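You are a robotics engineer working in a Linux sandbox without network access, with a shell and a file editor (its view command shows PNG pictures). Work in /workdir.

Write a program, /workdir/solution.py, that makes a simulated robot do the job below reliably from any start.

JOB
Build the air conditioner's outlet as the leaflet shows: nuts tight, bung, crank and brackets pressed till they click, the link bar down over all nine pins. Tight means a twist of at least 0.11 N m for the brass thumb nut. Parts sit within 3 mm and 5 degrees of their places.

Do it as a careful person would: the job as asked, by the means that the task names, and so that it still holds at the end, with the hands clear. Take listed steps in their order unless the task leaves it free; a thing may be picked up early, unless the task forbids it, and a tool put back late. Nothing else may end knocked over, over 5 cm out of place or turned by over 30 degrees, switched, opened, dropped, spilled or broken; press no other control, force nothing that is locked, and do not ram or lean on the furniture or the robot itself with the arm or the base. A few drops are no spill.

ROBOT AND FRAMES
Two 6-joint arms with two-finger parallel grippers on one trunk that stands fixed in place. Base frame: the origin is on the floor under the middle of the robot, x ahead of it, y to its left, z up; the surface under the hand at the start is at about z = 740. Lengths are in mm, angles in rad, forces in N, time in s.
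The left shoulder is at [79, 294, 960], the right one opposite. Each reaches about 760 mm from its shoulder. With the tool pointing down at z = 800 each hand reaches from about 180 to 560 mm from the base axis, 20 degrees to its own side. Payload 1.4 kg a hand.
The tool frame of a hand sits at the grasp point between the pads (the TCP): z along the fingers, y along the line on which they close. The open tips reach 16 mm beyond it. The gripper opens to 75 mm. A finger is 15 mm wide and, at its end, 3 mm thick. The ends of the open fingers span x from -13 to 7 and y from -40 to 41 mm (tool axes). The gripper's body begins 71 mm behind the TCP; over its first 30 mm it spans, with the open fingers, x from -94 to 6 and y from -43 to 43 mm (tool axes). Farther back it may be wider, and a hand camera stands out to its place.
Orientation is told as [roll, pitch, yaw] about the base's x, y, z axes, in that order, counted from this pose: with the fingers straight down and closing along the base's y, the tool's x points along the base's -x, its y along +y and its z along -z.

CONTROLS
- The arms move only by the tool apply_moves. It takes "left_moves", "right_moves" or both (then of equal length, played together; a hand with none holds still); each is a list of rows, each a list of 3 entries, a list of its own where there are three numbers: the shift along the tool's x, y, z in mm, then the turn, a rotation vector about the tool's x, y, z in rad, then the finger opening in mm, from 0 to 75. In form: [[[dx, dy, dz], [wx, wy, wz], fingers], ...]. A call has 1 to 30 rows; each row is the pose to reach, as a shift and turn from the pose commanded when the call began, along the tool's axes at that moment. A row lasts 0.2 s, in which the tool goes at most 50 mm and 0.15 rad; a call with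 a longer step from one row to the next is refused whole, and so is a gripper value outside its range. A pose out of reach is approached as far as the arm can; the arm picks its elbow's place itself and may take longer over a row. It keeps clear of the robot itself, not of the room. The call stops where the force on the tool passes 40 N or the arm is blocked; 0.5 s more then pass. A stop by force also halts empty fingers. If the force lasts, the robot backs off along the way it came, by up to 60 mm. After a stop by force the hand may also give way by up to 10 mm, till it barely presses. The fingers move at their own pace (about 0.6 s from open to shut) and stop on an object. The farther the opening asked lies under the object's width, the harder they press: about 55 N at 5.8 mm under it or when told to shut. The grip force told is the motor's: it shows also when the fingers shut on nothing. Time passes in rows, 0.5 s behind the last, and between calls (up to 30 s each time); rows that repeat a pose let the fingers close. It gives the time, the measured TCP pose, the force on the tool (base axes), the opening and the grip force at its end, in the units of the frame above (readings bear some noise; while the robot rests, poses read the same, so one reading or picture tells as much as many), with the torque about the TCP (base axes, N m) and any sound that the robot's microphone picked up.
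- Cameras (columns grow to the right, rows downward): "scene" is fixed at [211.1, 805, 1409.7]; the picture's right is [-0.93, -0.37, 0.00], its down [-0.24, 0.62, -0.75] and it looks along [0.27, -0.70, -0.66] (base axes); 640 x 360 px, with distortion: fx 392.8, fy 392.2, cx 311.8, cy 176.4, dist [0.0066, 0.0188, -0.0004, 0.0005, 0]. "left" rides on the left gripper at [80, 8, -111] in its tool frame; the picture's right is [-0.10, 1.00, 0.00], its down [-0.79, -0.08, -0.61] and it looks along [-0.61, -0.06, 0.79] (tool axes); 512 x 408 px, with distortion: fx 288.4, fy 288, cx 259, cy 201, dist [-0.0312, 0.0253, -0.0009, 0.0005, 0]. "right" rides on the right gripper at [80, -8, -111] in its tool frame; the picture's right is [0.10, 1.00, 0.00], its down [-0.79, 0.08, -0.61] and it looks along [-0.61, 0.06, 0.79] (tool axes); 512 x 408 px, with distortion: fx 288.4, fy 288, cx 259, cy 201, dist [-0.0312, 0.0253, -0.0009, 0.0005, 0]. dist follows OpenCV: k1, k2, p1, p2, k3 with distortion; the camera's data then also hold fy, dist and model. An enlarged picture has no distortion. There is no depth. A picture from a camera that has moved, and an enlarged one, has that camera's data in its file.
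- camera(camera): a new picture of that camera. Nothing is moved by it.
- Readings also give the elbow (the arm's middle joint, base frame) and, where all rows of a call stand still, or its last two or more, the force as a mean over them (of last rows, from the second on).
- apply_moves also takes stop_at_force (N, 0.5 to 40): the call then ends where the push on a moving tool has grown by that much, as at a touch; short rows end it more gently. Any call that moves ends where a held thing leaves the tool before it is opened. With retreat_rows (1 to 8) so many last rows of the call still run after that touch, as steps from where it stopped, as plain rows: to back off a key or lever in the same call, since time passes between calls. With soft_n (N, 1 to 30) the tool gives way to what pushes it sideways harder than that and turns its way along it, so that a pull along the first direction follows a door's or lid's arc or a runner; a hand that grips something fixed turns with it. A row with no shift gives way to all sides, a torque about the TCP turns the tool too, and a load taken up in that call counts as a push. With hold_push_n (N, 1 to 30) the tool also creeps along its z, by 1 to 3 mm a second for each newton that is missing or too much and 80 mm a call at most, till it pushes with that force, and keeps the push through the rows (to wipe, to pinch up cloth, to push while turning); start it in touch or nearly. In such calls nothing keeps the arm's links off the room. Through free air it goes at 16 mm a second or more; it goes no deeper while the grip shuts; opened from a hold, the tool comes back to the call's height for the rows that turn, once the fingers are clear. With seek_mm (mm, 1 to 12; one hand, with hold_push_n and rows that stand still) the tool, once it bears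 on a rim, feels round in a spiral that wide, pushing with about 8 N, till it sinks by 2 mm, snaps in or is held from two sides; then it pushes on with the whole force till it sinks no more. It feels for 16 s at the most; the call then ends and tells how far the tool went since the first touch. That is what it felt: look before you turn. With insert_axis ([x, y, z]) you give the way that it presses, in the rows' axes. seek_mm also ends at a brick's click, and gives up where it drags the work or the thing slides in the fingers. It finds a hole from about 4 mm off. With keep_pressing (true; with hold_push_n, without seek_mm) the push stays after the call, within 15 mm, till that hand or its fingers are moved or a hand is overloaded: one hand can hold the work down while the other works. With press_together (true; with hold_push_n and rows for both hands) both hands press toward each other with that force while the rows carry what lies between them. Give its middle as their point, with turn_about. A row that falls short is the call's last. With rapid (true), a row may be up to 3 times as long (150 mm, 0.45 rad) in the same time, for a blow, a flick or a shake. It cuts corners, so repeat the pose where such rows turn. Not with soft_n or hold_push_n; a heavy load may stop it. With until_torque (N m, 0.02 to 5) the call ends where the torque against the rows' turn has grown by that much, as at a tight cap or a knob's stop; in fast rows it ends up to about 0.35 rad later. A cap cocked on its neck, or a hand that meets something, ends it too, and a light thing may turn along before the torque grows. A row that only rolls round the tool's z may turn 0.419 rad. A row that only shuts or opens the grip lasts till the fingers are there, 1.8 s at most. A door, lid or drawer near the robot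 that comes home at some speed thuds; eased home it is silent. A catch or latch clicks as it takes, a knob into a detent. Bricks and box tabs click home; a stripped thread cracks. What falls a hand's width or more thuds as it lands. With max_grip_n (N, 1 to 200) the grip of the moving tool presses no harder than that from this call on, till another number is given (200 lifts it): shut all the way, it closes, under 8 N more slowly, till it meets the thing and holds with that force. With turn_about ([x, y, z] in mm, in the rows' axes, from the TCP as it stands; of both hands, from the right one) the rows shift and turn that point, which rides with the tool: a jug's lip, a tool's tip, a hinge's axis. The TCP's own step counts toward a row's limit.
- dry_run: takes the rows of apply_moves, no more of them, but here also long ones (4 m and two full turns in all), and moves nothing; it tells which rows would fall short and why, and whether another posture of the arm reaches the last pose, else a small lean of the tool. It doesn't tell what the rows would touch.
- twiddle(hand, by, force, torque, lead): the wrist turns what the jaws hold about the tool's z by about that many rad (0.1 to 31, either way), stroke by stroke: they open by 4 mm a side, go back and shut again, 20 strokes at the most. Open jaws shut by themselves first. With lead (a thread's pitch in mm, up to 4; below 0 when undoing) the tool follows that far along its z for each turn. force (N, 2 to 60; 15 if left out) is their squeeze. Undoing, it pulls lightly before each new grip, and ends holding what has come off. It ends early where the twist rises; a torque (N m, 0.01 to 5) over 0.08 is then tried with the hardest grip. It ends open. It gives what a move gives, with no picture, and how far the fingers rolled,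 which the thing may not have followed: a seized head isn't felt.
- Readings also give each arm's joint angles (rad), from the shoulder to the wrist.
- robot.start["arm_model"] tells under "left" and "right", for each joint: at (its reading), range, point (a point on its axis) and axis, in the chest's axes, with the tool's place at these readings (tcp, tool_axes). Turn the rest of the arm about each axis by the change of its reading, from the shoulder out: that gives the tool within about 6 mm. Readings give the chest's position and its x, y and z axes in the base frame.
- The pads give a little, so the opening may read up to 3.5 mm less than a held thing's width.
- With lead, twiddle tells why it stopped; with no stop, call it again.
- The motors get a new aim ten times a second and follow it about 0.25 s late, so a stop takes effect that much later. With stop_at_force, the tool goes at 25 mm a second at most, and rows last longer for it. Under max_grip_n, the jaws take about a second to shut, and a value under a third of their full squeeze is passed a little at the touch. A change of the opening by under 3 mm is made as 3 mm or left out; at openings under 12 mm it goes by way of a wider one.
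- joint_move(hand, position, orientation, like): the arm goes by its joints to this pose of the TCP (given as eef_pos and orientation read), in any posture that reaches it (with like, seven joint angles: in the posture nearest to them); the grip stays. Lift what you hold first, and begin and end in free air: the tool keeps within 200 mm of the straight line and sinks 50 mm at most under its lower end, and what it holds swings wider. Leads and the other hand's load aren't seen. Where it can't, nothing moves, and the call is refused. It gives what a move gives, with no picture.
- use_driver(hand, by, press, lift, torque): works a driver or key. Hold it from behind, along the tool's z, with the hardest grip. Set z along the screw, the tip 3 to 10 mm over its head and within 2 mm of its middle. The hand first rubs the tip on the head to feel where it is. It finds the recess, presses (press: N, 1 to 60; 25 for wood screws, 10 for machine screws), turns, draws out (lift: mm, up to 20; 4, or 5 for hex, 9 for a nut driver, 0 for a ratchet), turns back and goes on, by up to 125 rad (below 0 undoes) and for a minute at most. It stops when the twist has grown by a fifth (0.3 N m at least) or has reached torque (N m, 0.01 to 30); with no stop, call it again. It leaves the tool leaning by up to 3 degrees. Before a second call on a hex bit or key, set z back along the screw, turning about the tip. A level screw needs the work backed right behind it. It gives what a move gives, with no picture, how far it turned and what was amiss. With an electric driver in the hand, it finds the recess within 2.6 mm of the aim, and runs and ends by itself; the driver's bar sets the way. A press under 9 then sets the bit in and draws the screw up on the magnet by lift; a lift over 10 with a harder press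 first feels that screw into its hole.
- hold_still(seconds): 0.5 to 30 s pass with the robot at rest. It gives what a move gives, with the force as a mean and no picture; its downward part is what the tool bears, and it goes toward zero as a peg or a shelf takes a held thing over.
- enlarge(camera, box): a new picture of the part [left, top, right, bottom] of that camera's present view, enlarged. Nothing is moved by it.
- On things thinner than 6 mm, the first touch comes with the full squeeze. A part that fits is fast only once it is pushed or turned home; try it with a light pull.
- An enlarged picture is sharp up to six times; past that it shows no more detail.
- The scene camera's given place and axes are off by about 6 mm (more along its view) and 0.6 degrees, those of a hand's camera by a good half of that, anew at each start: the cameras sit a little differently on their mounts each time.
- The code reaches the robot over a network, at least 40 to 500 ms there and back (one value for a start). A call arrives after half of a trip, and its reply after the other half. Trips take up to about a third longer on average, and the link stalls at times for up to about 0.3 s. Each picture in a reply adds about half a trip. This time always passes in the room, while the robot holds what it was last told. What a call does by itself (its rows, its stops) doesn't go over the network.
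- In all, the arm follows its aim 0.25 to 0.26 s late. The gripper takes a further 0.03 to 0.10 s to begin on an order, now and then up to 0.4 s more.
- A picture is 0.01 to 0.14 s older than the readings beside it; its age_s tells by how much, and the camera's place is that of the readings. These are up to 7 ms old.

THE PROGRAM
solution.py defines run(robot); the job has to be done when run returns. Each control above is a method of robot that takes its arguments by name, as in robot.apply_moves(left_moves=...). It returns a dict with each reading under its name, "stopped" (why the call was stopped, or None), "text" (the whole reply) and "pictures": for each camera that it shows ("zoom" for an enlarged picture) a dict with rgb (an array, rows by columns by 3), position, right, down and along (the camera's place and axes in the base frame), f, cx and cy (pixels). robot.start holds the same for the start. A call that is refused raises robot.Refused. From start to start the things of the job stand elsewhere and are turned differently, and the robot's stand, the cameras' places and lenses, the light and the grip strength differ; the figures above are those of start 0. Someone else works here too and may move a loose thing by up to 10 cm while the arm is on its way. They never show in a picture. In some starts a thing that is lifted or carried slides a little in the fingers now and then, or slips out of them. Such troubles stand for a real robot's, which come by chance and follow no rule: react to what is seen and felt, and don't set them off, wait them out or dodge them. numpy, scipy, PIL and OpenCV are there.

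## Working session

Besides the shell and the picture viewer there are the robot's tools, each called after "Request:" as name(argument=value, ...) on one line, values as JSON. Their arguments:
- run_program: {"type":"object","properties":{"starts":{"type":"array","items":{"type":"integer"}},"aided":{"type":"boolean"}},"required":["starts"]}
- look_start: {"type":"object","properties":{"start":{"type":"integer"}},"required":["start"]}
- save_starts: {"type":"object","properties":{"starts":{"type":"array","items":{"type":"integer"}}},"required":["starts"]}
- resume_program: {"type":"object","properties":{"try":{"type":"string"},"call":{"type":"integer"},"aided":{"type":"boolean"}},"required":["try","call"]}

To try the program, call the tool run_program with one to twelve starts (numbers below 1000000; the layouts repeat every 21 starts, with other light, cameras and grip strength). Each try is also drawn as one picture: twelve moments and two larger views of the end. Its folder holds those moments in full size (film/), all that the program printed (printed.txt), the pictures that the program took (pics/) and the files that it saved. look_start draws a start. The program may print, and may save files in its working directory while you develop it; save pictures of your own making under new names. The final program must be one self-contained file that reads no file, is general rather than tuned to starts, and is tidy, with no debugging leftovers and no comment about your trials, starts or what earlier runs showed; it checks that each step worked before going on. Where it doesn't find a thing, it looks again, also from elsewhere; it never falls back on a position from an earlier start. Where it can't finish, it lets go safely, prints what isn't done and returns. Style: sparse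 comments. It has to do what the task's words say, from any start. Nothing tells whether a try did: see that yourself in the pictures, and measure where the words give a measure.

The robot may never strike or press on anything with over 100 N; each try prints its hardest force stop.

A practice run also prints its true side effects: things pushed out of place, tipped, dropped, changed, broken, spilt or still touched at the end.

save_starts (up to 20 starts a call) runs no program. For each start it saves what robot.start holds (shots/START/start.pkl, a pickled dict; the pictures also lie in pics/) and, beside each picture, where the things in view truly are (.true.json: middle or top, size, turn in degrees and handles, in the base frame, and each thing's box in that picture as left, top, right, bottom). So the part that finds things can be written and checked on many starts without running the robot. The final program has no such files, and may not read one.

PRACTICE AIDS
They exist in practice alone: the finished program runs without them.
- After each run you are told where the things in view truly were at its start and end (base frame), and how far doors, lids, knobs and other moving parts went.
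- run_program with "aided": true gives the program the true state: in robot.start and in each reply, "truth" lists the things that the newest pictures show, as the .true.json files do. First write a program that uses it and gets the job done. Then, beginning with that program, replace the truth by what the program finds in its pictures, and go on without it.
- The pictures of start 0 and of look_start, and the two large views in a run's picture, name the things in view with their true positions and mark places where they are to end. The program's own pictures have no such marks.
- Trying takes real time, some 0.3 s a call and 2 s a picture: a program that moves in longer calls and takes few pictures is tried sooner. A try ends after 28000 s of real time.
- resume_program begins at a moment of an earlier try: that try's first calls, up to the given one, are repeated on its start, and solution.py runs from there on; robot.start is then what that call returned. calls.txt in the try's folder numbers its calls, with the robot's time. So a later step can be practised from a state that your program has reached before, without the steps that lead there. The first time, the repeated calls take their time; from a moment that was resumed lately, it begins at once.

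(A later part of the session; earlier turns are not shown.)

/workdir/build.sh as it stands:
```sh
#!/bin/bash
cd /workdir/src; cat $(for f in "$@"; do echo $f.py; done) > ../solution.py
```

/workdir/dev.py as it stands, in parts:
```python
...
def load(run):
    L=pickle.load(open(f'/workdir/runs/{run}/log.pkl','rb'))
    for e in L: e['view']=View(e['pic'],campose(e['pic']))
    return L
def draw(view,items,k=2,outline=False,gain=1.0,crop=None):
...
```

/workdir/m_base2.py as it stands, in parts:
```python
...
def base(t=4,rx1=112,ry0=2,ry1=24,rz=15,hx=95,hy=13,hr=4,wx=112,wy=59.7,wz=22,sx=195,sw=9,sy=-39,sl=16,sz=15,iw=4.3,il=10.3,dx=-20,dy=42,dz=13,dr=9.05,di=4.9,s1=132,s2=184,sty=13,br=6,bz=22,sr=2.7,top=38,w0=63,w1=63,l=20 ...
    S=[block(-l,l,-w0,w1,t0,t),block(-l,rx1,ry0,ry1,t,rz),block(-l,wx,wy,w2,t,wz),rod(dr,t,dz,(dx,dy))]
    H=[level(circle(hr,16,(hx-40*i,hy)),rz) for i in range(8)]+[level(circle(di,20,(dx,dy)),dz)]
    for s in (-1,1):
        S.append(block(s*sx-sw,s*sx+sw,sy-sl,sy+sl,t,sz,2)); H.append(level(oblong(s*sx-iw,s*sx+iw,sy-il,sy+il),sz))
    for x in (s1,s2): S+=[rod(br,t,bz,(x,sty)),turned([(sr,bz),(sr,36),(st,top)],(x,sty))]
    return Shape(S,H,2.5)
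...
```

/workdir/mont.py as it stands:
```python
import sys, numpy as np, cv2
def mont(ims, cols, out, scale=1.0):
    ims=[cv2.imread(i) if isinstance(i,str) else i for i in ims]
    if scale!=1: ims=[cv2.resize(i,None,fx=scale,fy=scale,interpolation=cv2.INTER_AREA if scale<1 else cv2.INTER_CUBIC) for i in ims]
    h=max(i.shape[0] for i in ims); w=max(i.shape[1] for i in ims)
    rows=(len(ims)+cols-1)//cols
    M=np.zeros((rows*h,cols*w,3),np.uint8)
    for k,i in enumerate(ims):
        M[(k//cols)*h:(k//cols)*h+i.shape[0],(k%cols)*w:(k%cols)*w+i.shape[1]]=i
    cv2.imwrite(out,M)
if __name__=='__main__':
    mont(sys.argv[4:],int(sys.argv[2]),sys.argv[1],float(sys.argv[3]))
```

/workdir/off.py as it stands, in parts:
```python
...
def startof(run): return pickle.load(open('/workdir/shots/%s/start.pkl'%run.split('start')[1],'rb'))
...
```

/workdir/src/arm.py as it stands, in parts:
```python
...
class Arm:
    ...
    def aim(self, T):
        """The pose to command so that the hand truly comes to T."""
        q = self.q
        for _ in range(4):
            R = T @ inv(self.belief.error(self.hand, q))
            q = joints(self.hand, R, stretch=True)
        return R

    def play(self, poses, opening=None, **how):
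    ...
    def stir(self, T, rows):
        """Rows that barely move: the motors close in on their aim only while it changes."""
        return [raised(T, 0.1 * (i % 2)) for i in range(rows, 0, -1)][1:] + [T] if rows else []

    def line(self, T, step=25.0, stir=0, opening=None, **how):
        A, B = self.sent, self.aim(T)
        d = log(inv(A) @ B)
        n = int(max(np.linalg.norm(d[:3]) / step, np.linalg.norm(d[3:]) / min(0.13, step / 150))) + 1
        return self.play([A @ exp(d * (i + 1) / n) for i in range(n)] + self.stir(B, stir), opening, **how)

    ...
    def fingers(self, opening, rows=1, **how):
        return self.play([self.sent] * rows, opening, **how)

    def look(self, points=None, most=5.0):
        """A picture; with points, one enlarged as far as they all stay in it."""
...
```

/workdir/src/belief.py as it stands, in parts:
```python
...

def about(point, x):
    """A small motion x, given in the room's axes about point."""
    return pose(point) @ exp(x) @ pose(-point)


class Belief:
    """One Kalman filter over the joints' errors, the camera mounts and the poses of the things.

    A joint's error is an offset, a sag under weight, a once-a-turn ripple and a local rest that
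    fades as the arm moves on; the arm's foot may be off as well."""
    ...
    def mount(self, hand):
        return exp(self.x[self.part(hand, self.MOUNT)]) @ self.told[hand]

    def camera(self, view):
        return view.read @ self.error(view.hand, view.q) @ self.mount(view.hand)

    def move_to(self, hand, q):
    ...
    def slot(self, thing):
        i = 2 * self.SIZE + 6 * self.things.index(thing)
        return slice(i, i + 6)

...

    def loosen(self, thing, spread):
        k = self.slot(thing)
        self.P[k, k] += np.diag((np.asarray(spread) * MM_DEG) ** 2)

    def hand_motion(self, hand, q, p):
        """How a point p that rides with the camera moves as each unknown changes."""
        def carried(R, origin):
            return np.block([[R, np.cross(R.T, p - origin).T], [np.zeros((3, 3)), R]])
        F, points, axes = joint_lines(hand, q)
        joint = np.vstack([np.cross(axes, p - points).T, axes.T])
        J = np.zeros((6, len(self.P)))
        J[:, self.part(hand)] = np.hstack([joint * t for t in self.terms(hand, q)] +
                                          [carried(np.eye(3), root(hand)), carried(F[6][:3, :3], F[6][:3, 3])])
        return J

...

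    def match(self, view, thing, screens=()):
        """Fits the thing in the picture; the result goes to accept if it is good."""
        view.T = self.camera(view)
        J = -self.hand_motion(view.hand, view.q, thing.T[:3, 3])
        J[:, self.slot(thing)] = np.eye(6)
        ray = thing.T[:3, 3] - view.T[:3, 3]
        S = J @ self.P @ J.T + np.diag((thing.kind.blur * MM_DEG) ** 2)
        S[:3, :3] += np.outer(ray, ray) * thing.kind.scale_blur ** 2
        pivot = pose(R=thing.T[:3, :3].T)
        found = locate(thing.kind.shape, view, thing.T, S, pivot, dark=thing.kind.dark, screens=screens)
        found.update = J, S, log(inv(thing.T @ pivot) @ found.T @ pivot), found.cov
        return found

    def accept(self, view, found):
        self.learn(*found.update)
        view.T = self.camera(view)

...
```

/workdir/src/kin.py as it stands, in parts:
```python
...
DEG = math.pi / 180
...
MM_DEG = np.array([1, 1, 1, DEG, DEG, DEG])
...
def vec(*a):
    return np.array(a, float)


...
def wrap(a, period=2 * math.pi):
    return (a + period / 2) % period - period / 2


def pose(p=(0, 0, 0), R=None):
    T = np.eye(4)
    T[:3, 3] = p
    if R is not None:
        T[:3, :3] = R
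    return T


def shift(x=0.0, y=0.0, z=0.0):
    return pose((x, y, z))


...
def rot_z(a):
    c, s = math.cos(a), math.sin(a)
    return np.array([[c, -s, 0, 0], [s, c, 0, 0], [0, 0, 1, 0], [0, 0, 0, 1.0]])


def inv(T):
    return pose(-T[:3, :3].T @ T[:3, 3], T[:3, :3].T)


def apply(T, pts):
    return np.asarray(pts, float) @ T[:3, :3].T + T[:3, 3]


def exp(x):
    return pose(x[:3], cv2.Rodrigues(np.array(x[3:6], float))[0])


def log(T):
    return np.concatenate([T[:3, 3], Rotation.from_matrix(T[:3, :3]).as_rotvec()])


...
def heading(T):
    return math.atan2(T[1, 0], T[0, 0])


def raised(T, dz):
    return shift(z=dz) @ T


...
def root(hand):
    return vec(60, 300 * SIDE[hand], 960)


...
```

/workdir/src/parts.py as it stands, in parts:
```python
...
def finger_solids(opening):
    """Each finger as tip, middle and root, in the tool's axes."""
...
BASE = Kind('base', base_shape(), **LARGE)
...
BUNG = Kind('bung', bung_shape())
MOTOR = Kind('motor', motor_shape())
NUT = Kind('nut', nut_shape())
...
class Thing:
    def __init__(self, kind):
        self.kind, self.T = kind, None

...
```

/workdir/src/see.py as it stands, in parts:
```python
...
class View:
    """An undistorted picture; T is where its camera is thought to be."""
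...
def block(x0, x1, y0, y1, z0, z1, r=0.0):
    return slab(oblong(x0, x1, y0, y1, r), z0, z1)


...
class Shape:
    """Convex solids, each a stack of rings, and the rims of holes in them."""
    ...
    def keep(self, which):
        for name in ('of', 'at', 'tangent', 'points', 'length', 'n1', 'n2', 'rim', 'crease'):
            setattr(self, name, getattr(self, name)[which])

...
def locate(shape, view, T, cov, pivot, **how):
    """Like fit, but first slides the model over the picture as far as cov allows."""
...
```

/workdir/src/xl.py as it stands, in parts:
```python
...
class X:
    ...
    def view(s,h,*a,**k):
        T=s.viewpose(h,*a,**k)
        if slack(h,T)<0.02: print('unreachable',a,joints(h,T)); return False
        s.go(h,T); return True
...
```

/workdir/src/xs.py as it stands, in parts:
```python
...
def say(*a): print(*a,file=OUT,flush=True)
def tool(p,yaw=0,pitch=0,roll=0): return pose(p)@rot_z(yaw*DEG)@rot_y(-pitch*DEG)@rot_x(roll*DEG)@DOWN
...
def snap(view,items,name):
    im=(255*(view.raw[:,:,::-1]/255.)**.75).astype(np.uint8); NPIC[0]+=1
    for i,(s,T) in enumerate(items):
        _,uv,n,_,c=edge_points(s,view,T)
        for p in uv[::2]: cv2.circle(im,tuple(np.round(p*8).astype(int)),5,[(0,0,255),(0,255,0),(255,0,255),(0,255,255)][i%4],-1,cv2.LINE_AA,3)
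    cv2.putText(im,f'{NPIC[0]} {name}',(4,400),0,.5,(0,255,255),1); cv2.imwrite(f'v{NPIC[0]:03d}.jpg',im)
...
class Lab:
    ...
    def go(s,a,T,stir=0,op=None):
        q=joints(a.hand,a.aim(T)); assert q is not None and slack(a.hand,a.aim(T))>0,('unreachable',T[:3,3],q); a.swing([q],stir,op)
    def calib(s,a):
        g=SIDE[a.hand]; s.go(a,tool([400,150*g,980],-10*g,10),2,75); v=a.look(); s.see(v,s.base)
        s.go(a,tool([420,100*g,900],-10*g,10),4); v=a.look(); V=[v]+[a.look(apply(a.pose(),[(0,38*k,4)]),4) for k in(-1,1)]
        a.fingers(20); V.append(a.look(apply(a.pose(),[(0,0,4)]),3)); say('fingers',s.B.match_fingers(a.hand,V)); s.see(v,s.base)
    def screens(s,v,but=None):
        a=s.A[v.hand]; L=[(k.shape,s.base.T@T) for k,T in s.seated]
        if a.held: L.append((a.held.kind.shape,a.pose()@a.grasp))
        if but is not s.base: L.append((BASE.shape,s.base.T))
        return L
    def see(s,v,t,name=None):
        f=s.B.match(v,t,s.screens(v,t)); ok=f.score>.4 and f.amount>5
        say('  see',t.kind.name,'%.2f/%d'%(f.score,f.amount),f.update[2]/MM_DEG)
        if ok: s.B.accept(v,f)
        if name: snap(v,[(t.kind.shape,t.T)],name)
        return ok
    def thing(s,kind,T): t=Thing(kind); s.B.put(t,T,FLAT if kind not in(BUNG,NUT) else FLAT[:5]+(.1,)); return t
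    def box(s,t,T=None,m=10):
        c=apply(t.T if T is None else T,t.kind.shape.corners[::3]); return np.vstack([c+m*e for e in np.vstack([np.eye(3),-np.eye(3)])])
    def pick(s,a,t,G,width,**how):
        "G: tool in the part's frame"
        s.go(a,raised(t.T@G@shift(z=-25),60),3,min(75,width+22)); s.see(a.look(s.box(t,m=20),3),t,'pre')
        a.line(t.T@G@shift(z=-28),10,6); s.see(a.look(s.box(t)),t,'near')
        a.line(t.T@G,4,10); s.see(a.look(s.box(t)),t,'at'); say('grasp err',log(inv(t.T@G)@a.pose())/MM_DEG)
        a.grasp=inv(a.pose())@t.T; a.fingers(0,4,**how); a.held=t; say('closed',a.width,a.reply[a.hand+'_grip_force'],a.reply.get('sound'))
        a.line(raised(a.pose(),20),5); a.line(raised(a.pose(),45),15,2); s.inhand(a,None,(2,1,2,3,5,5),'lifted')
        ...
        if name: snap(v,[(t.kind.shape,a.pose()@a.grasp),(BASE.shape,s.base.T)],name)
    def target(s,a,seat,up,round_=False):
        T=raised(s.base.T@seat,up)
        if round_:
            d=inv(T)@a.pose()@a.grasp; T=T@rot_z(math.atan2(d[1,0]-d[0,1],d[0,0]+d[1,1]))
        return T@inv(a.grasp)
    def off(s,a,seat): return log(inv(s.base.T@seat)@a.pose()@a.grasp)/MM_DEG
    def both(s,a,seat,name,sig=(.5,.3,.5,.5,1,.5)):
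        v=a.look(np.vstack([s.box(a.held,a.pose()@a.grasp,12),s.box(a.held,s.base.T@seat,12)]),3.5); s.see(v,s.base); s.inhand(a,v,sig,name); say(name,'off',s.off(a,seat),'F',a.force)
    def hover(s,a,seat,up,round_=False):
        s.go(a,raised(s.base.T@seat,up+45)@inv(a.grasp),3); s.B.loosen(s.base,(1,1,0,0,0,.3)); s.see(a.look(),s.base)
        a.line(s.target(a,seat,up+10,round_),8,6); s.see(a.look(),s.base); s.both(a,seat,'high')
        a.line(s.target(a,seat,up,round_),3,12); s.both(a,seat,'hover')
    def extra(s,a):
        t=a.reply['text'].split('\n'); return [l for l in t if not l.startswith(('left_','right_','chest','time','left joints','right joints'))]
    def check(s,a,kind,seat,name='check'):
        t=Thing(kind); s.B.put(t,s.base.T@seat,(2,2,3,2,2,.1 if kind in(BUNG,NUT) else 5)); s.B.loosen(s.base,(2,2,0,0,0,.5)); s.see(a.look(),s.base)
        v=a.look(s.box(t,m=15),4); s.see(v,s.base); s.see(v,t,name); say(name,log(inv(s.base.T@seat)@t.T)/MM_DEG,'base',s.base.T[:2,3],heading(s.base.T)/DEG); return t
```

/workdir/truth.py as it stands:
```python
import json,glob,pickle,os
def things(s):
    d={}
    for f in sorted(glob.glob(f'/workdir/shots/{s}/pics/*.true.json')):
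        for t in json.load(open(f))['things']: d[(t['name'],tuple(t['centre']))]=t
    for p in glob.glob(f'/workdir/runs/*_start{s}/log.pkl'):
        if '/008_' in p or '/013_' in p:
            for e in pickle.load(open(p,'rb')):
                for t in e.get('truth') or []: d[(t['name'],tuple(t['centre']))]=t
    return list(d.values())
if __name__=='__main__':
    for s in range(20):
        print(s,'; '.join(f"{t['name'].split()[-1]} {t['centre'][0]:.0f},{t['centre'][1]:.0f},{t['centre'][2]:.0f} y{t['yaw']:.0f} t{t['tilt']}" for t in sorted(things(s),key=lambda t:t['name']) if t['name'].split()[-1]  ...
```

View /workdir/v/a.png

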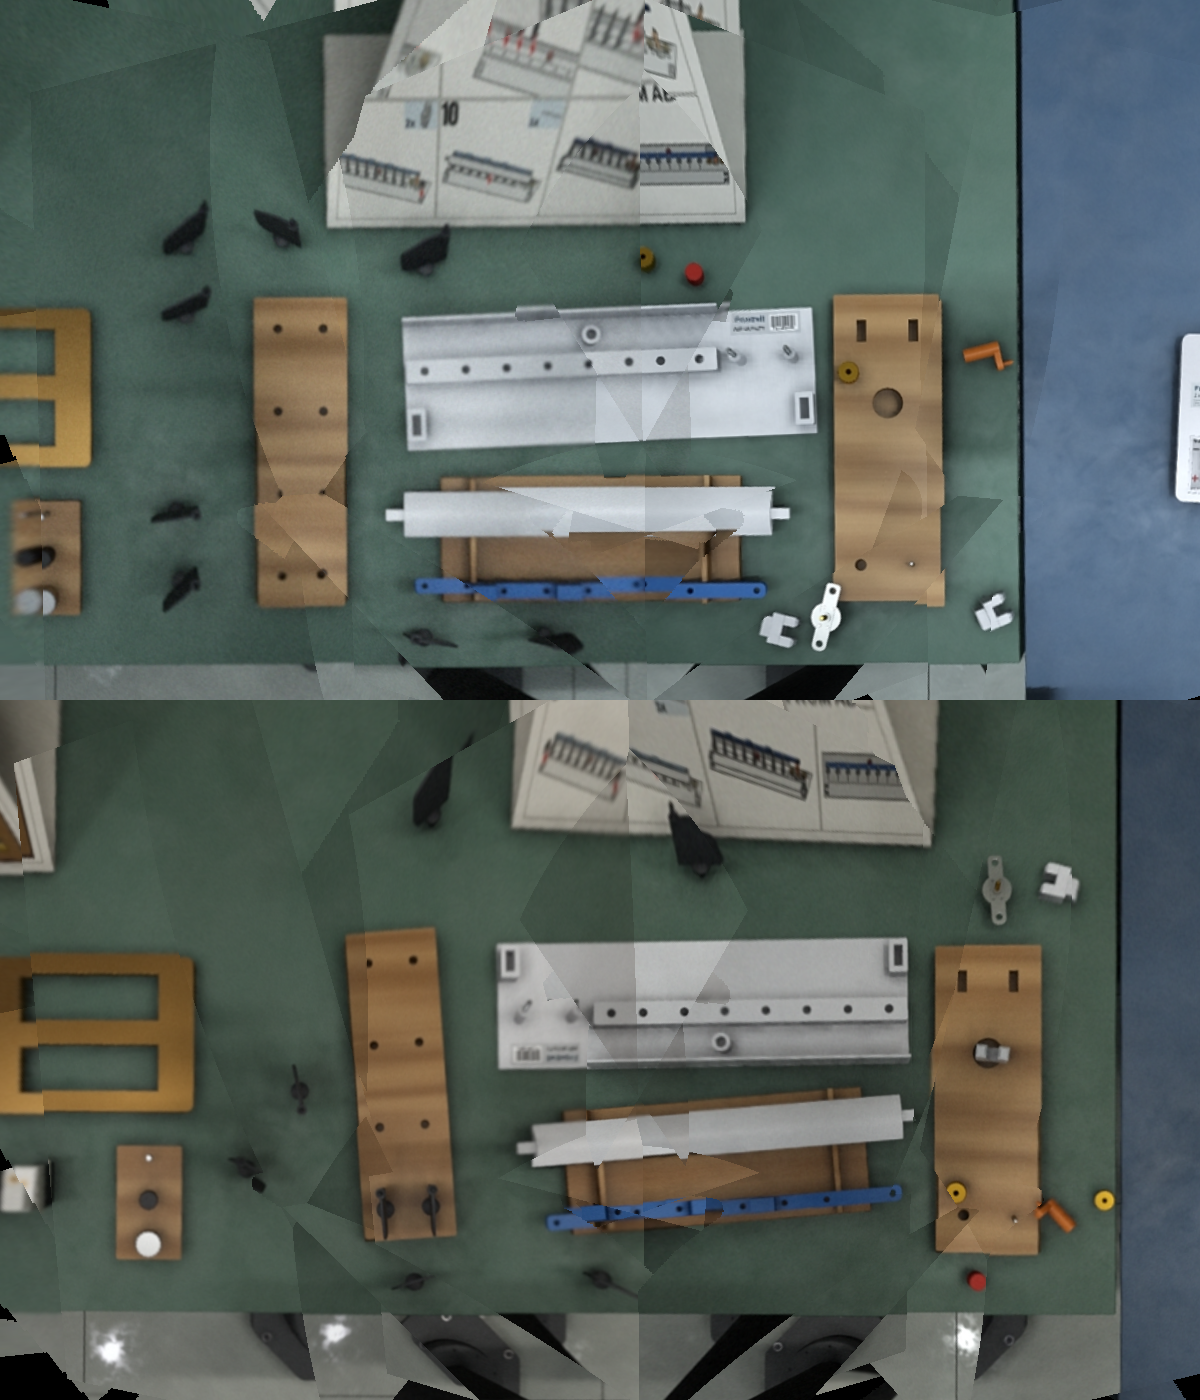

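```bash
cd /workdir && ls runs/012_start8/pics | head -20; cat runs/012_start8/pics/$(ls runs/012_start8/pics | grep json | sed -n 5p); head -14 runs/012_start8/calls.txt
```

```text
000_left.json
000_left.png
000_right.json
000_right.png
000_scene.json
000_scene.png
005_right.json
005_right.png
007_right.json
007_right.png
008_zoom.json
008_zoom.png
009_zoom.json
009_zoom.png
012_zoom.json
012_zoom.png
014_zoom.json
014_zoom.png
017_zoom.json
017_zoom.png
{"position": [324.2, -117.2, 990.9], "right": [-0.2094, 0.9778, -0.0032], "down": [0.6394, 0.1395, 0.7561], "along": [0.7398, 0.1563, -0.6544], "f": 288.4, "cx": 259.0, "cy": 201.0, "fy": 288.0, "dist": [-0.0312, 0.0253, -0.0009, 0.0005, 0], "model": "radial", "age_s": 0.02}1 1.7 s apply_moves
2 3.3 s apply_moves
3 6.5 s apply_moves
4 6.8 s camera
5 9.2 s apply_moves
6 9.5 s camera
7 9.9 s enlarge
8 10.4 s enlarge
9 12.0 s apply_moves
10 12.3 s enlarge
11 15.3 s apply_moves
12 15.5 s enlarge
13 18.9 s apply_moves
14 19.2 s enlarge
```

```bash
cd /workdir && cat >> off.py <<'E'
def pic(run,name):
    P=json.load(open(f'/workdir/runs/{run}/pics/{name}.json')); P['rgb']=cv2.imread(f'/workdir/runs/{run}/pics/{name}.png')[:,:,::-1]; return P
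E
python - <<'E'
from off import *
run='012_start8'; B=Belief(startof(run)); ims=[]
for n,op in (('007_right',75),('008_zoom',75),('009_zoom',75),('012_zoom',20)):
    try: P=pic(run,n)
    except Exception as e: print(n,e); continue
    v=View(P,B.mount('right')); v.opening=op
    tips = Shape([s for s in finger_solids(op) if s[0][0, 2] > -40], step=1.5)
    tips.keep((tips.points[:, 2] > -28) & (np.abs(tips.points[:, 2] + 11.4) > 0.05))
    f=locate(tips,v,np.eye(4),np.diag((vec(2.5,2.5,2.5,.3,.3,.3)*MM_DEG)**2),np.eye(4),dark=1,outline=True); print(n,f.score,f.amount,log(f.T)/MM_DEG)
    ims.append(draw(v,[(tips,f.T)],1,True,1.4))
mont(ims,4,'v/a.png',.8)
E
ls runs/012_start8/pics | sed -n 7,16p
```

```text
007_right 1.0 70.37564765016154 [-1.4  -1.19  4.16 -0.15  0.06  0.14]
008_zoom 0.9836169142462715 61.038562272825715 [-0.16 -0.67  2.37 -0.11 -0.12  0.12]
009_zoom 0.9355706253250747 62.08348319662839 [-0.22 -1.92  2.3  -0.18 -0.    0.14]
012_zoom 0.9025413428663632 133.389894570107 [-2.15 -1.2   5.56 -0.19  0.25 -0.04]
005_right.json
005_right.png
007_right.json
007_right.png
008_zoom.json
008_zoom.png
009_zoom.json
009_zoom.png
012_zoom.json
012_zoom.png
```

```bash
cd /workdir && python - <<'E'
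import re
s=open('src/belief.py').read()
s=s.replace('''def about(point, x):
    """A small motion x, given in the room's axes about point."""
    return pose(point) @ exp(x) @ pose(-point)
''','''def about(point, x):
    """A small motion x, given in the room's axes about point."""
    return pose(point) @ exp(x) @ pose(-point)


def carried(R, origin, p):
    """How p moves with a small motion that is given in the axes R about origin."""
    return np.block([[R, np.cross(R.T, p - origin).T], [np.zeros((3, 3)), R]])
''')
s=s.replace('''        def carried(R, origin):
            return np.block([[R, np.cross(R.T, p - origin).T], [np.zeros((3, 3)), R]])
''','')
s=s.replace('''[carried(np.eye(3), root(hand)), carried(F[6][:3, :3], F[6][:3, 3])])''','''[carried(np.eye(3), root(hand), p), carried(F[6][:3, :3], F[6][:3, 3], p)])''')
s=s.replace('''    def loosen(self, thing, spread):
        k = self.slot(thing)
        self.P[k, k] += np.diag((np.asarray(spread) * MM_DEG) ** 2)
''','''    def loosen(self, thing, spread, origin=None):
        k = self.slot(thing)
        J = np.eye(6) if origin is None else carried(np.eye(3), origin, thing.T[:3, 3])
        self.P[k, k] += J @ np.diag((np.asarray(spread) * MM_DEG) ** 2) @ J.T

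    def reframe(self, thing, hand, q, tool, taken):
        """A held thing's pose is kept in the tool's axes, any other in the room's."""
        self.move_to(hand, q)
        world = thing.T if taken else tool @ thing.T
        J = self.hand_motion(hand, q, world[:3, 3])
        J[:, self.part(hand, self.MOUNT)] = 0
        k, R = self.slot(thing), np.kron(np.eye(2), tool[:3, :3])
        F = np.eye(len(self.P))
        F[k] = R.T @ (F[k] - J) if taken else R @ F[k] + J
        self.P = F @ self.P @ F.T
        thing.T, thing.held = (inv(tool) @ world if taken else world), taken
''')
s=s.replace('''    def match(self, view, thing, screens=()):
        """Fits the thing in the picture; the result goes to accept if it is good."""
        view.T = self.camera(view)
        J = -self.hand_motion(view.hand, view.q, thing.T[:3, 3])
        J[:, self.slot(thing)] = np.eye(6)
''','''    def match(self, view, thing, screens=()):
        """Fits the thing in the picture; the result goes to accept if it is good."""
        if thing.held:
            view.T = self.mount(view.hand)
            J = np.zeros((6, len(self.P)))
            J[:, self.part(view.hand, self.MOUNT)] = -carried(np.eye(3), np.zeros(3), thing.T[:3, 3])
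        else:
            view.T = self.camera(view)
            J = -self.hand_motion(view.hand, view.q, thing.T[:3, 3])
        J[:, self.slot(thing)] = np.eye(6)
''')
s=s.replace('''log(inv(thing.T @ pivot) @ found.T @ pivot), found.cov
        return found''','''log(inv(thing.T @ pivot) @ found.T @ pivot), found.cov
        view.T = self.camera(view)
        return found''')
open('src/belief.py','w').write(s)
s=open('src/parts.py').read()
s=s.replace("self.kind, self.T = kind, None","self.kind, self.T, self.held = kind, None, False")
open('src/parts.py','w').write(s)

s=open('src/xs.py').read()
s=s.replace("        a.fingers(20); V.append(a.look(apply(a.pose(),[(0,0,4)]),3)); say(","        say(")
a=s.index("    def pick("); b=s.index("    def target(")
s=s[:a]+'''    def pick(s,a,t,G,width,centre,**how):
        "G: tool in the part's frame"
        s.go(a,raised(t.T@G@shift(z=-25),60),3,min(75,width+22)); s.see(a.look(s.box(t,m=20),3),t,'pre')
        a.line(t.T@G@shift(z=-28),10,6); s.see(a.look(s.box(t)),t)
        a.line(t.T@G,4,10); s.see(a.look(s.box(t)),t,'at'); say('grasp err',log(inv(t.T@G)@a.pose())/MM_DEG)
        s.B.reframe(t,a.hand,a.q,a.pose(),True); a.fingers(0,4,**how); a.held=t; say('closed',a.width,a.reply[a.hand+'_grip_force'],s.extra(a))
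        c=apply(t.T,centre); t.T=shift(y=-c[1])@t.T; s.B.loosen(t,(.3,.2,.3,1,2,1.5),c)
        a.line(raised(a.pose(),20),5); a.line(raised(a.pose(),45),15,2); s.inhand(a,None,None,'lifted')
    def inhand(s,a,v,sig,name=None):
        t=a.held; v=v or a.look(s.box(t,a.pose()@t.T,5))
        if sig: s.B.loosen(t,sig)
        f=s.B.match(v,t); say('  hand',t.kind.name,'%.2f/%d'%(f.score,f.amount),f.update[2]/MM_DEG)
        if f.score>.4: s.B.accept(v,f)
        a.grasp=t.T
        if name: snap(v,[(t.kind.shape,a.pose()@a.grasp),(BASE.shape,s.base.T)],name)
    def drop(s,a,op):
        t=a.held; s.B.reframe(t,a.hand,a.q,a.pose(),False); s.B.loosen(t,(1,1,2,2,2,2)); a.held=None; a.fingers(op,3); return t
'''+s[b:]
s=s.replace("sig=(.5,.3,.5,.5,1,.5)","sig=(.1,.1,.1,.2,.3,.2)")
s=s.replace("    def see(s,v,t,name=None):\n        f=s.B.match(v,t,s.screens(v,t)); ok=f.score>.4 and f.amount>5\n        say(","    def see(s,v,t,name=None,quiet=False):\n        f=s.B.match(v,t,s.screens(v,t)); ok=f.score>.4 and f.amount>5\n        if not ok or not(quiet or t is s.base): say(")
open('src/xs.py','w').write(s)
E
cat > src/x9.py <<'E'
def press(L,a,seat,zs,round_=True,**how):
    for z in zs:
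        ok=a.line(L.target(a,seat,z,round_),1.5,2,**how); say('p',z,L.off(a,seat),a.force,np.array(a.reply[a.hand+'_ft_torque']),L.extra(a))
        if not ok or L.extra(a): break
def run(robot):
    L=Lab(robot,(472,30,-88)); a=L.A['right']; L.calib(a)
    m=L.thing(MOTOR,pose((234,-189,740))@rot_z(165*DEG)); seat=shift(158,13,4.0)
    L.pick(a,m,tool((0,0,19),180),28,(0,0,9))
    L.hover(a,seat,19)
    a.line(L.target(a,seat,-1),2,2); L.drop(a,45); a.line(raised(a.pose(),50),10,2)
    L.check(a,MOTOR,seat); L.seated.append((MOTOR,seat))
    n=L.thing(NUT,pose((471,-210,755))); seat=shift(184,13,23.3)@rot_z(88*DEG)
    L.pick(a,n,tool((0,0,19.5),60),20,(0,0,9))
    a.grasp=rot_z(0)@a.grasp
    L.hover(a,seat,18,True)
    press(L,a,seat,(14,11,8,6,4))
    L.drop(a,30)
    out=vec(*(n.T[:2,3]-root('right')[:2])); az=math.atan2(out[1],out[0])/DEG
    for k in range(22):
        c=n.T[:3,3]; A=tool(c+(0,0,19.5),az+60); 
        T=a.pose(); d=wrap(heading(A)-heading(T)); N=int(abs(d)/.14)+1
        a.play([a.aim(tool(c+(0,0,19.5),(heading(A)-d*(1-(i+1)/N))/DEG+180)) for i in range(N)]+a.stir(a.aim(A),5),30)
        L.B.loosen(L.base,(1.5,1.5,0,0,0,.5)); L.B.loosen(n,(1.5,1.5,.7,.2,.2,0)); v=a.look(); L.see(v,L.base)
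        v=a.look(L.box(n,m=8),4); L.see(v,n,'nut' if k%3==0 else None,True)
        c=n.T[:3,3]; A=tool(c+(0,0,19.5),az+60); a.line(A,3,4)
        e=a.pose()[:3,3]-A[:3,3]; a.fingers(0,1,max_grip_n=15); w=a.width,a.reply['right_grip_force']
        tq=[]
        for part in range(2):
            ok=a.play([a.aim(tool(c+(0,0,19.5-.03*(8*part+i)),az+60-7.5*(8*part+i+1))) for i in range(8)],until_torque=.2)
            tq+=[a.reply['right_ft_torque'][2],a.force,L.extra(a)]
            if not ok: break
        say(k,a.reply['time'],'nut',log(inv(L.base.T@seat)@n.T)[:3],'base',L.base.T[:2,3],'%.1f'%(heading(L.base.T)/DEG),'e',e,w,*tq,'%.0f'%(heading(a.pose())/DEG-az-180))
        a.fingers(30,1)
    a.line(raised(a.pose(),50),10,2,max_grip_n=200)
    b=L.thing(BUNG,pose((570,-57,740))); seat=shift(-20,42,6.2)@rot_z(88*DEG)
    L.go(a,tool((480,-100,900),20,20))
    L.pick(a,b,tool((0,0,12.5),28,30)@shift(z=-10),17,(0,0,12.5))
    seat=seat@rot_z(10*DEG)
    L.hover(a,seat,9,True)
    press(L,a,seat,(6,4,2,0,-2,-4,-6,-8,-10,-12,-14,-16,-18,-20))
    a.line(L.target(a,seat,0,True),2,2); L.both(a,seat,'in'); L.drop(a,30); a.line(raised(a.pose(),40),10,2); L.check(a,BUNG,seat)
E
./build.sh kin see parts belief arm xs x9; python -c "import solution"; rm -f out.txt
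```

```text
(no output)
```

Request:
run_program(starts=[8])

```text
start 8: the program ran to its end; ended at 493 s after 268 calls; force stops 0; side effects: none; picture: runs/013_start8/film.png
truly, at the start (base frame, mm): air outlet base middle [472.0, 30.0, 759.0], turned -88.0 degrees; vane middle [272.0, 462.0, 774.0], turned -134.0 degrees; vane middle [217.0, 97.0, 774.0], turned 12.0 degrees; vane middle [582.0, 216.0, 774.0], turned -162.0 degrees; vane middle [342.0, 466.0, 774.0], turned -168.0 degrees; vane middle [604.0, 457.0, 774.0], turned -149.0 degrees; vane middle [535.0, 457.0, 774.0], turned -161.0 degrees; vane middle [215.0, 218.0, 774.0], turned -11.0 degrees; vane middle [610.0, 360.0, 774.0], turned 152.0 degrees; swing motor middle [234.0, -189.0, 755.0], turned 165.0 degrees; link bar middle [266.0, 50.0, 763.0], turned -90.0 degrees; louvre middle [339.0, 50.0, 763.0], turned -90.0 degrees; drain bung middle [570.0, -57.0, 749.0], turned -141.0 degrees; brass thumb nut middle [587.0, -8.0, 747.0], turned -6.0 degrees; brass thumb nut middle [471.0, -210.0, 762.0], turned -104.0 degrees; louvre bracket middle [240.0, -349.0, 746.0], turned 114.0 degrees
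truly, at the end (base frame, mm): air outlet base middle [457.0, 54.0, 759.0], turned -94.0 degrees; vane middle [272.0, 462.0, 774.0], turned -134.0 degrees; vane middle [217.0, 97.0, 774.0], turned 12.0 degrees; vane middle [582.0, 216.0, 774.0], turned -162.0 degrees; vane middle [342.0, 466.0, 774.0], turned -168.0 degrees; vane middle [604.0, 457.0, 774.0], turned -149.0 degrees; vane middle [535.0, 457.0, 774.0], turned -161.0 degrees; vane middle [215.0, 218.0, 774.0], turned -11.0 degrees; vane middle [610.0, 360.0, 774.0], turned 152.0 degrees; link bar middle [266.0, 50.0, 763.0], turned -90.0 degrees; louvre middle [339.0, 50.0, 763.0], turned -90.0 degrees; drain bung middle [500.0, 71.0, 761.0], turned -136.0 degrees; brass thumb nut middle [587.0, -8.0, 747.0], turned -6.0 degrees; louvre bracket middle [222.0, -139.0, 746.0], turned 76.0 degrees; crank middle [493.0, -345.0, 746.0], turned -166.0 degrees; ribbed board middle [312.0, 50.0, 749.0], turned -90.0 degrees
```

```bash
cd /workdir && cat runs/013_start8/out.txt | cut -c1-260; python mont.py v/a.png 6 0.5 runs/013_start8/v*.jpg
```

```text
fingers False
  see motor 0.93/180 [ 1.23 -2.55  0.54  0.13  0.09  0.69]
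  see motor 0.80/236 [ 0.45  0.34  0.02  0.09 -0.59  0.  ]
  see motor 0.80/241 [ 0.56  0.3   0.03 -0.12 -0.36  0.23]
grasp err [ 0.28 -0.11 -0.63  0.33  0.06  0.39]
closed 26.6 49.9 []
  hand motor 0.74/233 [-1.15 -0.47  0.64 -0.38 -0.88  0.34]
  hand motor 0.76/178 [ 0.09 -0.04 -0.23 -0.22  0.41  0.23]
high off [ 3.79 -0.88 29.38 -0.05  0.1  -0.39] F [-3.3 -1.3 -0.6]
  hand motor 0.78/182 [ 0.11  0.02 -0.14 -0.28  0.3   0.09]
hover off [-0.85 -1.38 19.08 -0.22 -0.03  0.16] F [-0.1 -0.2 -0.3]
  see motor 0.89/161 [-0.93  0.57  1.15 -0.06 -0.43  0.36]
check [-1.12 -0.45  1.05  0.38 -0.07  0.43] base [470.62  29.84] -87.67281642506023
  see nut 0.98/57 [-0.07 -0.5   1.75  0.12 -0.11  0.1 ]
  see nut 0.94/107 [-0.03 -1.29  1.35  0.11 -0.05  0.49]
  see nut 0.90/114 [ 0.39 -0.13  1.02  0.02  0.01  0.32]
grasp err [-0.48  1.58  0.03 -0.16  0.22  0.1 ]
closed 17.6 50.5 []
  hand nut 0.56/71 [-0.23  0.54 -0.01  0.31 -1.14 -1.72]
  hand nut 0.65/58 [ 0.14  0.1  -0.26  0.24  0.01 -0.68]
high off [-0.51  1.63 29.18  0.36  0.05  0.72] F [-4.  -1.2  0.7]
  hand nut 0.66/59 [ 0.03  0.11 -0.   -0.03  0.04 -0.45]
hover off [-0.55  1.45 18.13  0.35  0.15  1.1 ] F [-2.8 -1.1 -0.4]
p 14 [-0.76  0.53 15.68  0.27  0.28  1.11] [-3.9 -0.5  1.7] [ 0.06 -0.05  0.02] []
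p 11 [-0.66  0.12 15.37 -0.06  0.03  1.18] [3.1 1.8 7.4] [ 0.08 -0.02  0.  ] []
p 8 [-0.73 -0.14 14.47 -0.25 -0.05  1.19] [ 4.3  3.5 11.1] [0.04 0.07 0.04] []
p 6 [-0.83 -0.24 14.06 -0.25 -0.04  1.19] [-2.7  0.  11.5] [ 0.04 -0.03  0.05] []
p 4 [-1.03 -0.56 13.75 -0.29 -0.01  1.19] [-3.5  0.9 13.4] [ 0.07 -0.03  0.  ] []
  see nut 0.33/96 [-4.8  -2.24 -1.19 -1.77 -0.23  0.58]
0 99.1 nut [-1.28 -1.34 13.77] base [471.67  29.92] -88.3 e [ 0.11 -0.54  0.34] (20.7, 11.4) 0.08 [-5.8 -1.7 -0.3] [] 0.07 [3.4 1.8 0.7] [] -60
  see nut 0.37/105 [ 0.5  -5.55 -2.36 -0.72  1.16 -0.05]
1 114.8 nut [ 1.53  0.71 13.76] base [469.63  27.96] -88.5 e [-0.36 -0.82  0.35] (18.4, 9.4) 0.05 [-5.1 -2.2  0.1] [] 0.05 [4.5 0.7 0.7] [] -60
2 130.3 nut [ 1.99  0.57 13.27] base [469.34  28.  ] -88.7 e [0.47 0.07 0.03] (18.2, 10.6) 0.05 [2.7 1.3 0.3] [] 0.08 [-2.6 -0.1 -0.1] [] -60
  see nut 0.37/103 [-3.14 -2.33 -2.32 -2.1   0.66 -0.25]
3 145.6 nut [ 3.41 -1.84 13.26] base [468.4   30.45] -88.9 e [-0.4  -0.43  0.23] (19.1, 12.6) 0.03 [-5.6 -1.4  0. ] [] 0.05 [ 6.4  0.6 -0.8] [] -60
4 161.2 nut [ 0.07 -4.76 11.55] base [469.67  32.  ] -88.7 e [-0.43 -0.23 -0.72] (19.3, 13.5) 0.05 [-8.6 -2.3  1. ] [] 0.01 [7.8 3.8 0.5] [] -60
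5 176.7 nut [ 0.01 -4.75 10.9 ] base [469.09  32.08] -88.8 e [-0.87 -1.   -1.  ] (19.1, 13.1) 0.04 [-8.3 -0.6  0.3] [] 0.05 [-5.8 -0.3  0.1] [] -60
6 192.2 nut [-0.01 -3.67  9.39] base [468.72  29.96] -89.0 e [-1.16 -0.09 -1.36] (19.3, 13.5) 0.08 [-8.7 -2.3  0.4] [] 0.05 [-5.8 -0.2  0.1] [] -60
7 207.8 nut [ 0.21 -2.35  7.68] base [467.82  30.2 ] -89.3 e [-1.43 -0.68 -0.95] (18.2, 12.7) 0.06 [8.3 3.7 1.2] [] 0.05 [-7.2 -0.8  0.7] [] -60
8 223.1 nut [ 0.19 -1.95  6.83] base [466.91  30.64] -89.5 e [-1.57  0.36 -1.74] (19.1, 12.4) 0.05 [-7.4 -2.3 -0.3] [] 0.06 [4.4 0.7 0.8] [] -60
9 238.6 nut [ 0.28 -1.5   6.  ] base [466.    31.32] -89.9 e [-1.24  0.16 -1.09] (19.1, 13.2) 0.08 [6.2 1.  0.9] [] 0.07 [8.1 2.3 0.6] [] -60
10 254.0 nut [ 0.19 -1.21  5.5 ] base [465.07  31.97] -90.2 e [-0.83 -0.23 -0.23] (18.2, 12.3) 0.09 [-4.5 -2.   0.3] [] 0.06 [-3.4 -0.2  0.2] [] -60
11 269.1 nut [ 0.33 -1.09  4.9 ] base [464.03  33.33] -90.5 e [-0.94 -0.04 -0.97] (19.1, 13.0) 0.06 [-7.3 -2.1  0.3] [] 0.06 [6.5 1.6 0. ] [] -60
12 284.9 nut [ 0.35 -1.02  4.51] base [463.09  34.56] -91.0 e [ 0.01 -0.52 -0.37] (19.1, 13.1) 0.12 [7.  2.5 0.9] [] 0.05 [6.1 1.6 0.3] [] -60
13 300.4 nut [ 0.41 -0.88  4.11] base [461.67  35.59] -91.3 e [-0.31 -0.33 -0.79] (18.5, 13.0) 0.07 [6.8 2.9 0.2] [] 0.08 [4.3 2.7 1.1] [] -60
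14 316.1 nut [ 0.42 -0.71  3.66] base [460.33  36.48] -91.7 e [-1.39 -1.03 -1.41] (19.1, 13.5) 0.07 [-7.  -1.7  1.5] [] 0.03 [4.2 2.2 0.5] [] -60
15 331.4 nut [ 0.41 -0.56  3.29] base [459.24  37.38] -92.1 e [-1.53 -0.18 -0.99] (19.1, 12.7) 0.05 [-5.6 -1.1  0.3] [] 0.08 [-5.8 -0.8 -0.8] [] -60
16 347.4 nut [ 0.47 -0.46  2.92] base [458.02  38.72] -92.5 e [-0.8   0.12 -0.12] (18.5, 9.6) 0.03 [-1.2 -0.8  1. ] [] 0.03 [5.2 0.7 2.3] [] -60
17 363.0 nut [ 0.31 -0.5   2.65] base [457.48  38.91] -92.7 e [-1.08 -0.33 -1.1 ] (19.1, 13.4) 0.07 [ 7.   1.8 -0.1] [] 0.06 [7.8 2.1 0.2] [] -60
18 378.9 nut [ 0.47 -0.44  2.37] base [456.24  40.51] -93.1 e [-0.9  -0.43 -1.52] (19.1, 12.4) 0.12 [-4.8 -3.   0.6] [] 0.06 [4.5 1.2 0.3] [] -60
19 394.4 nut [ 0.38 -0.39  2.06] base [454.84  41.73] -93.5 e [-2.05 -0.69 -1.33] (19.1, 12.9) 0.0 [-6.4 -2.2  0.9] [] 0.06 [-2.4  0.5  0.9] [] -60
20 411.4 nut [ 0.39 -0.45  1.88] base [453.62  43.93] -93.8 e [-0.43 -0.35 -0.72] (19.1, 13.0) 0.21 [ 7.1  2.7 -0.3] [] 0.15 [ 1.   1.  -0.2] [] -59
21 428.8 nut [ 0.44 -0.37  1.83] base [451.84  45.75] -94.7 e [-0.78 -1.06 -0.52] (19.1, 13.2) 0.03 [-3.2 -0.8  0. ] [] 0.14 [6.8 1.  0.3] [] -59
  see bung 0.86/55 [-0.06 -0.87  1.63  0.18 -0.08 -0.01]
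  see bung 0.82/94 [ 0.   -0.53  0.83  0.16  0.17 -0.15]
  see bung 0.81/98 [-0.35  0.26  0.44  0.17  0.28 -0.1 ]
grasp err [ 0.74  0.24 -0.36  0.08 -0.14 -0.08]
closed 14.8 50.2 []
  hand bung 0.60/55 [-0.03  0.73 -0.12  0.82  0.21 -0.37]
  hand bung 0.73/48 [-0.05  0.12  0.03  0.7  -0.02 -0.46]
high off [-0.29  0.08 19.53 -0.32 -0.06  0.68] F [0.5 0.1 0.2]
  hand bung 0.62/49 [-0.04  0.13  0.03  0.36  0.01 -0.06]
hover off [-2.28 -0.93  7.59 -0.23 -0.13  0.61] F [ 0.2 -0.9 -1.1]
p 6 [ 0.22 -0.92  6.46 -0.04 -0.19  0.58] [-3.  -2.5  0.2] [ 0.03  0.02 -0.04] []
p 4 [-0.01 -0.72  5.86 -0.08 -0.08  0.58] [1.3 1.5 4.1] [-0.11  0.04  0.01] []
p 2 [ 0.06 -0.31  5.47 -0.04 -0.19  0.58] [-0.9  0.6  4. ] [-0.1   0.03  0.01] []
p 0 [ 0.39 -0.13  4.94  0.02 -0.22  0.61] [-4.  -3.3  7.1] [-0.14  0.07 -0.03] []
p -2 [ 1.62  0.57  4.44  0.18 -0.47  0.53] [-1.7 -1.5  8.6] [-0.12  0.08 -0.02] []
p -4 [ 2.56  2.5   3.86  0.39 -0.75  0.72] [-4.8 -4.5 10.7] [-0.11  0.07  0.02] []
p -6 [ 3.89  2.29  3.68  0.5  -0.89  0.58] [-2.1 -1.7 11.9] [-0.13  0.07 -0.02] []
p -8 [ 4.58  3.13  3.46  0.74 -1.22  0.58] [-1.9 -2.1 13.6] [-0.15  0.11  0.02] []
p -10 [ 6.13  4.47  2.94  1.02 -1.66  0.6 ] [-6.3 -4.4 15. ] [-0.09  0.08  0.  ] []
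p -12 [ 8.38  5.98  3.22  1.34 -2.08  0.58] [-0.9 -0.5 14.9] [-0.21  0.1   0.  ] []
p -14 [11.3   8.94  2.77  1.9  -2.71  0.56] [-3.8 -3.4 14.8] [-0.14  0.03  0.  ] []
p -16 [11.71  8.73  2.06  1.92 -2.77  0.56] [-4.4 -2.7 18.5] [-0.15 -0.01 -0.09] []
p -18 [15.8  11.6   2.02  2.6  -3.6   0.52] [-3.4 -2.1 17. ] [-0.14  0.05 -0.04] []
p -20 [16.08 11.53  1.62  2.68 -3.81  0.52] [-4.4 -3.4 19. ] [-0.18  0.01 -0.05] []
  see base 0.23/102 [ 0.99  0.69  1.02  0.27 -0.19 -0.1 ]
  hand bung 0.69/50 [-0.07  0.09  0.11  0.14  0.75  0.06]
in off [ 8.78  7.76  6.26  1.47 -1.96  0.48] F [0.6 1.3 0.9]
  see bung 0.56/65 [-1.59  2.65 -0.96 -0.67  0.15  0.12]
check [-7.82 -2.59 -0.9  -0.6   0.17 -1.09] base [456.72  50.67] -93.9778230577217
```

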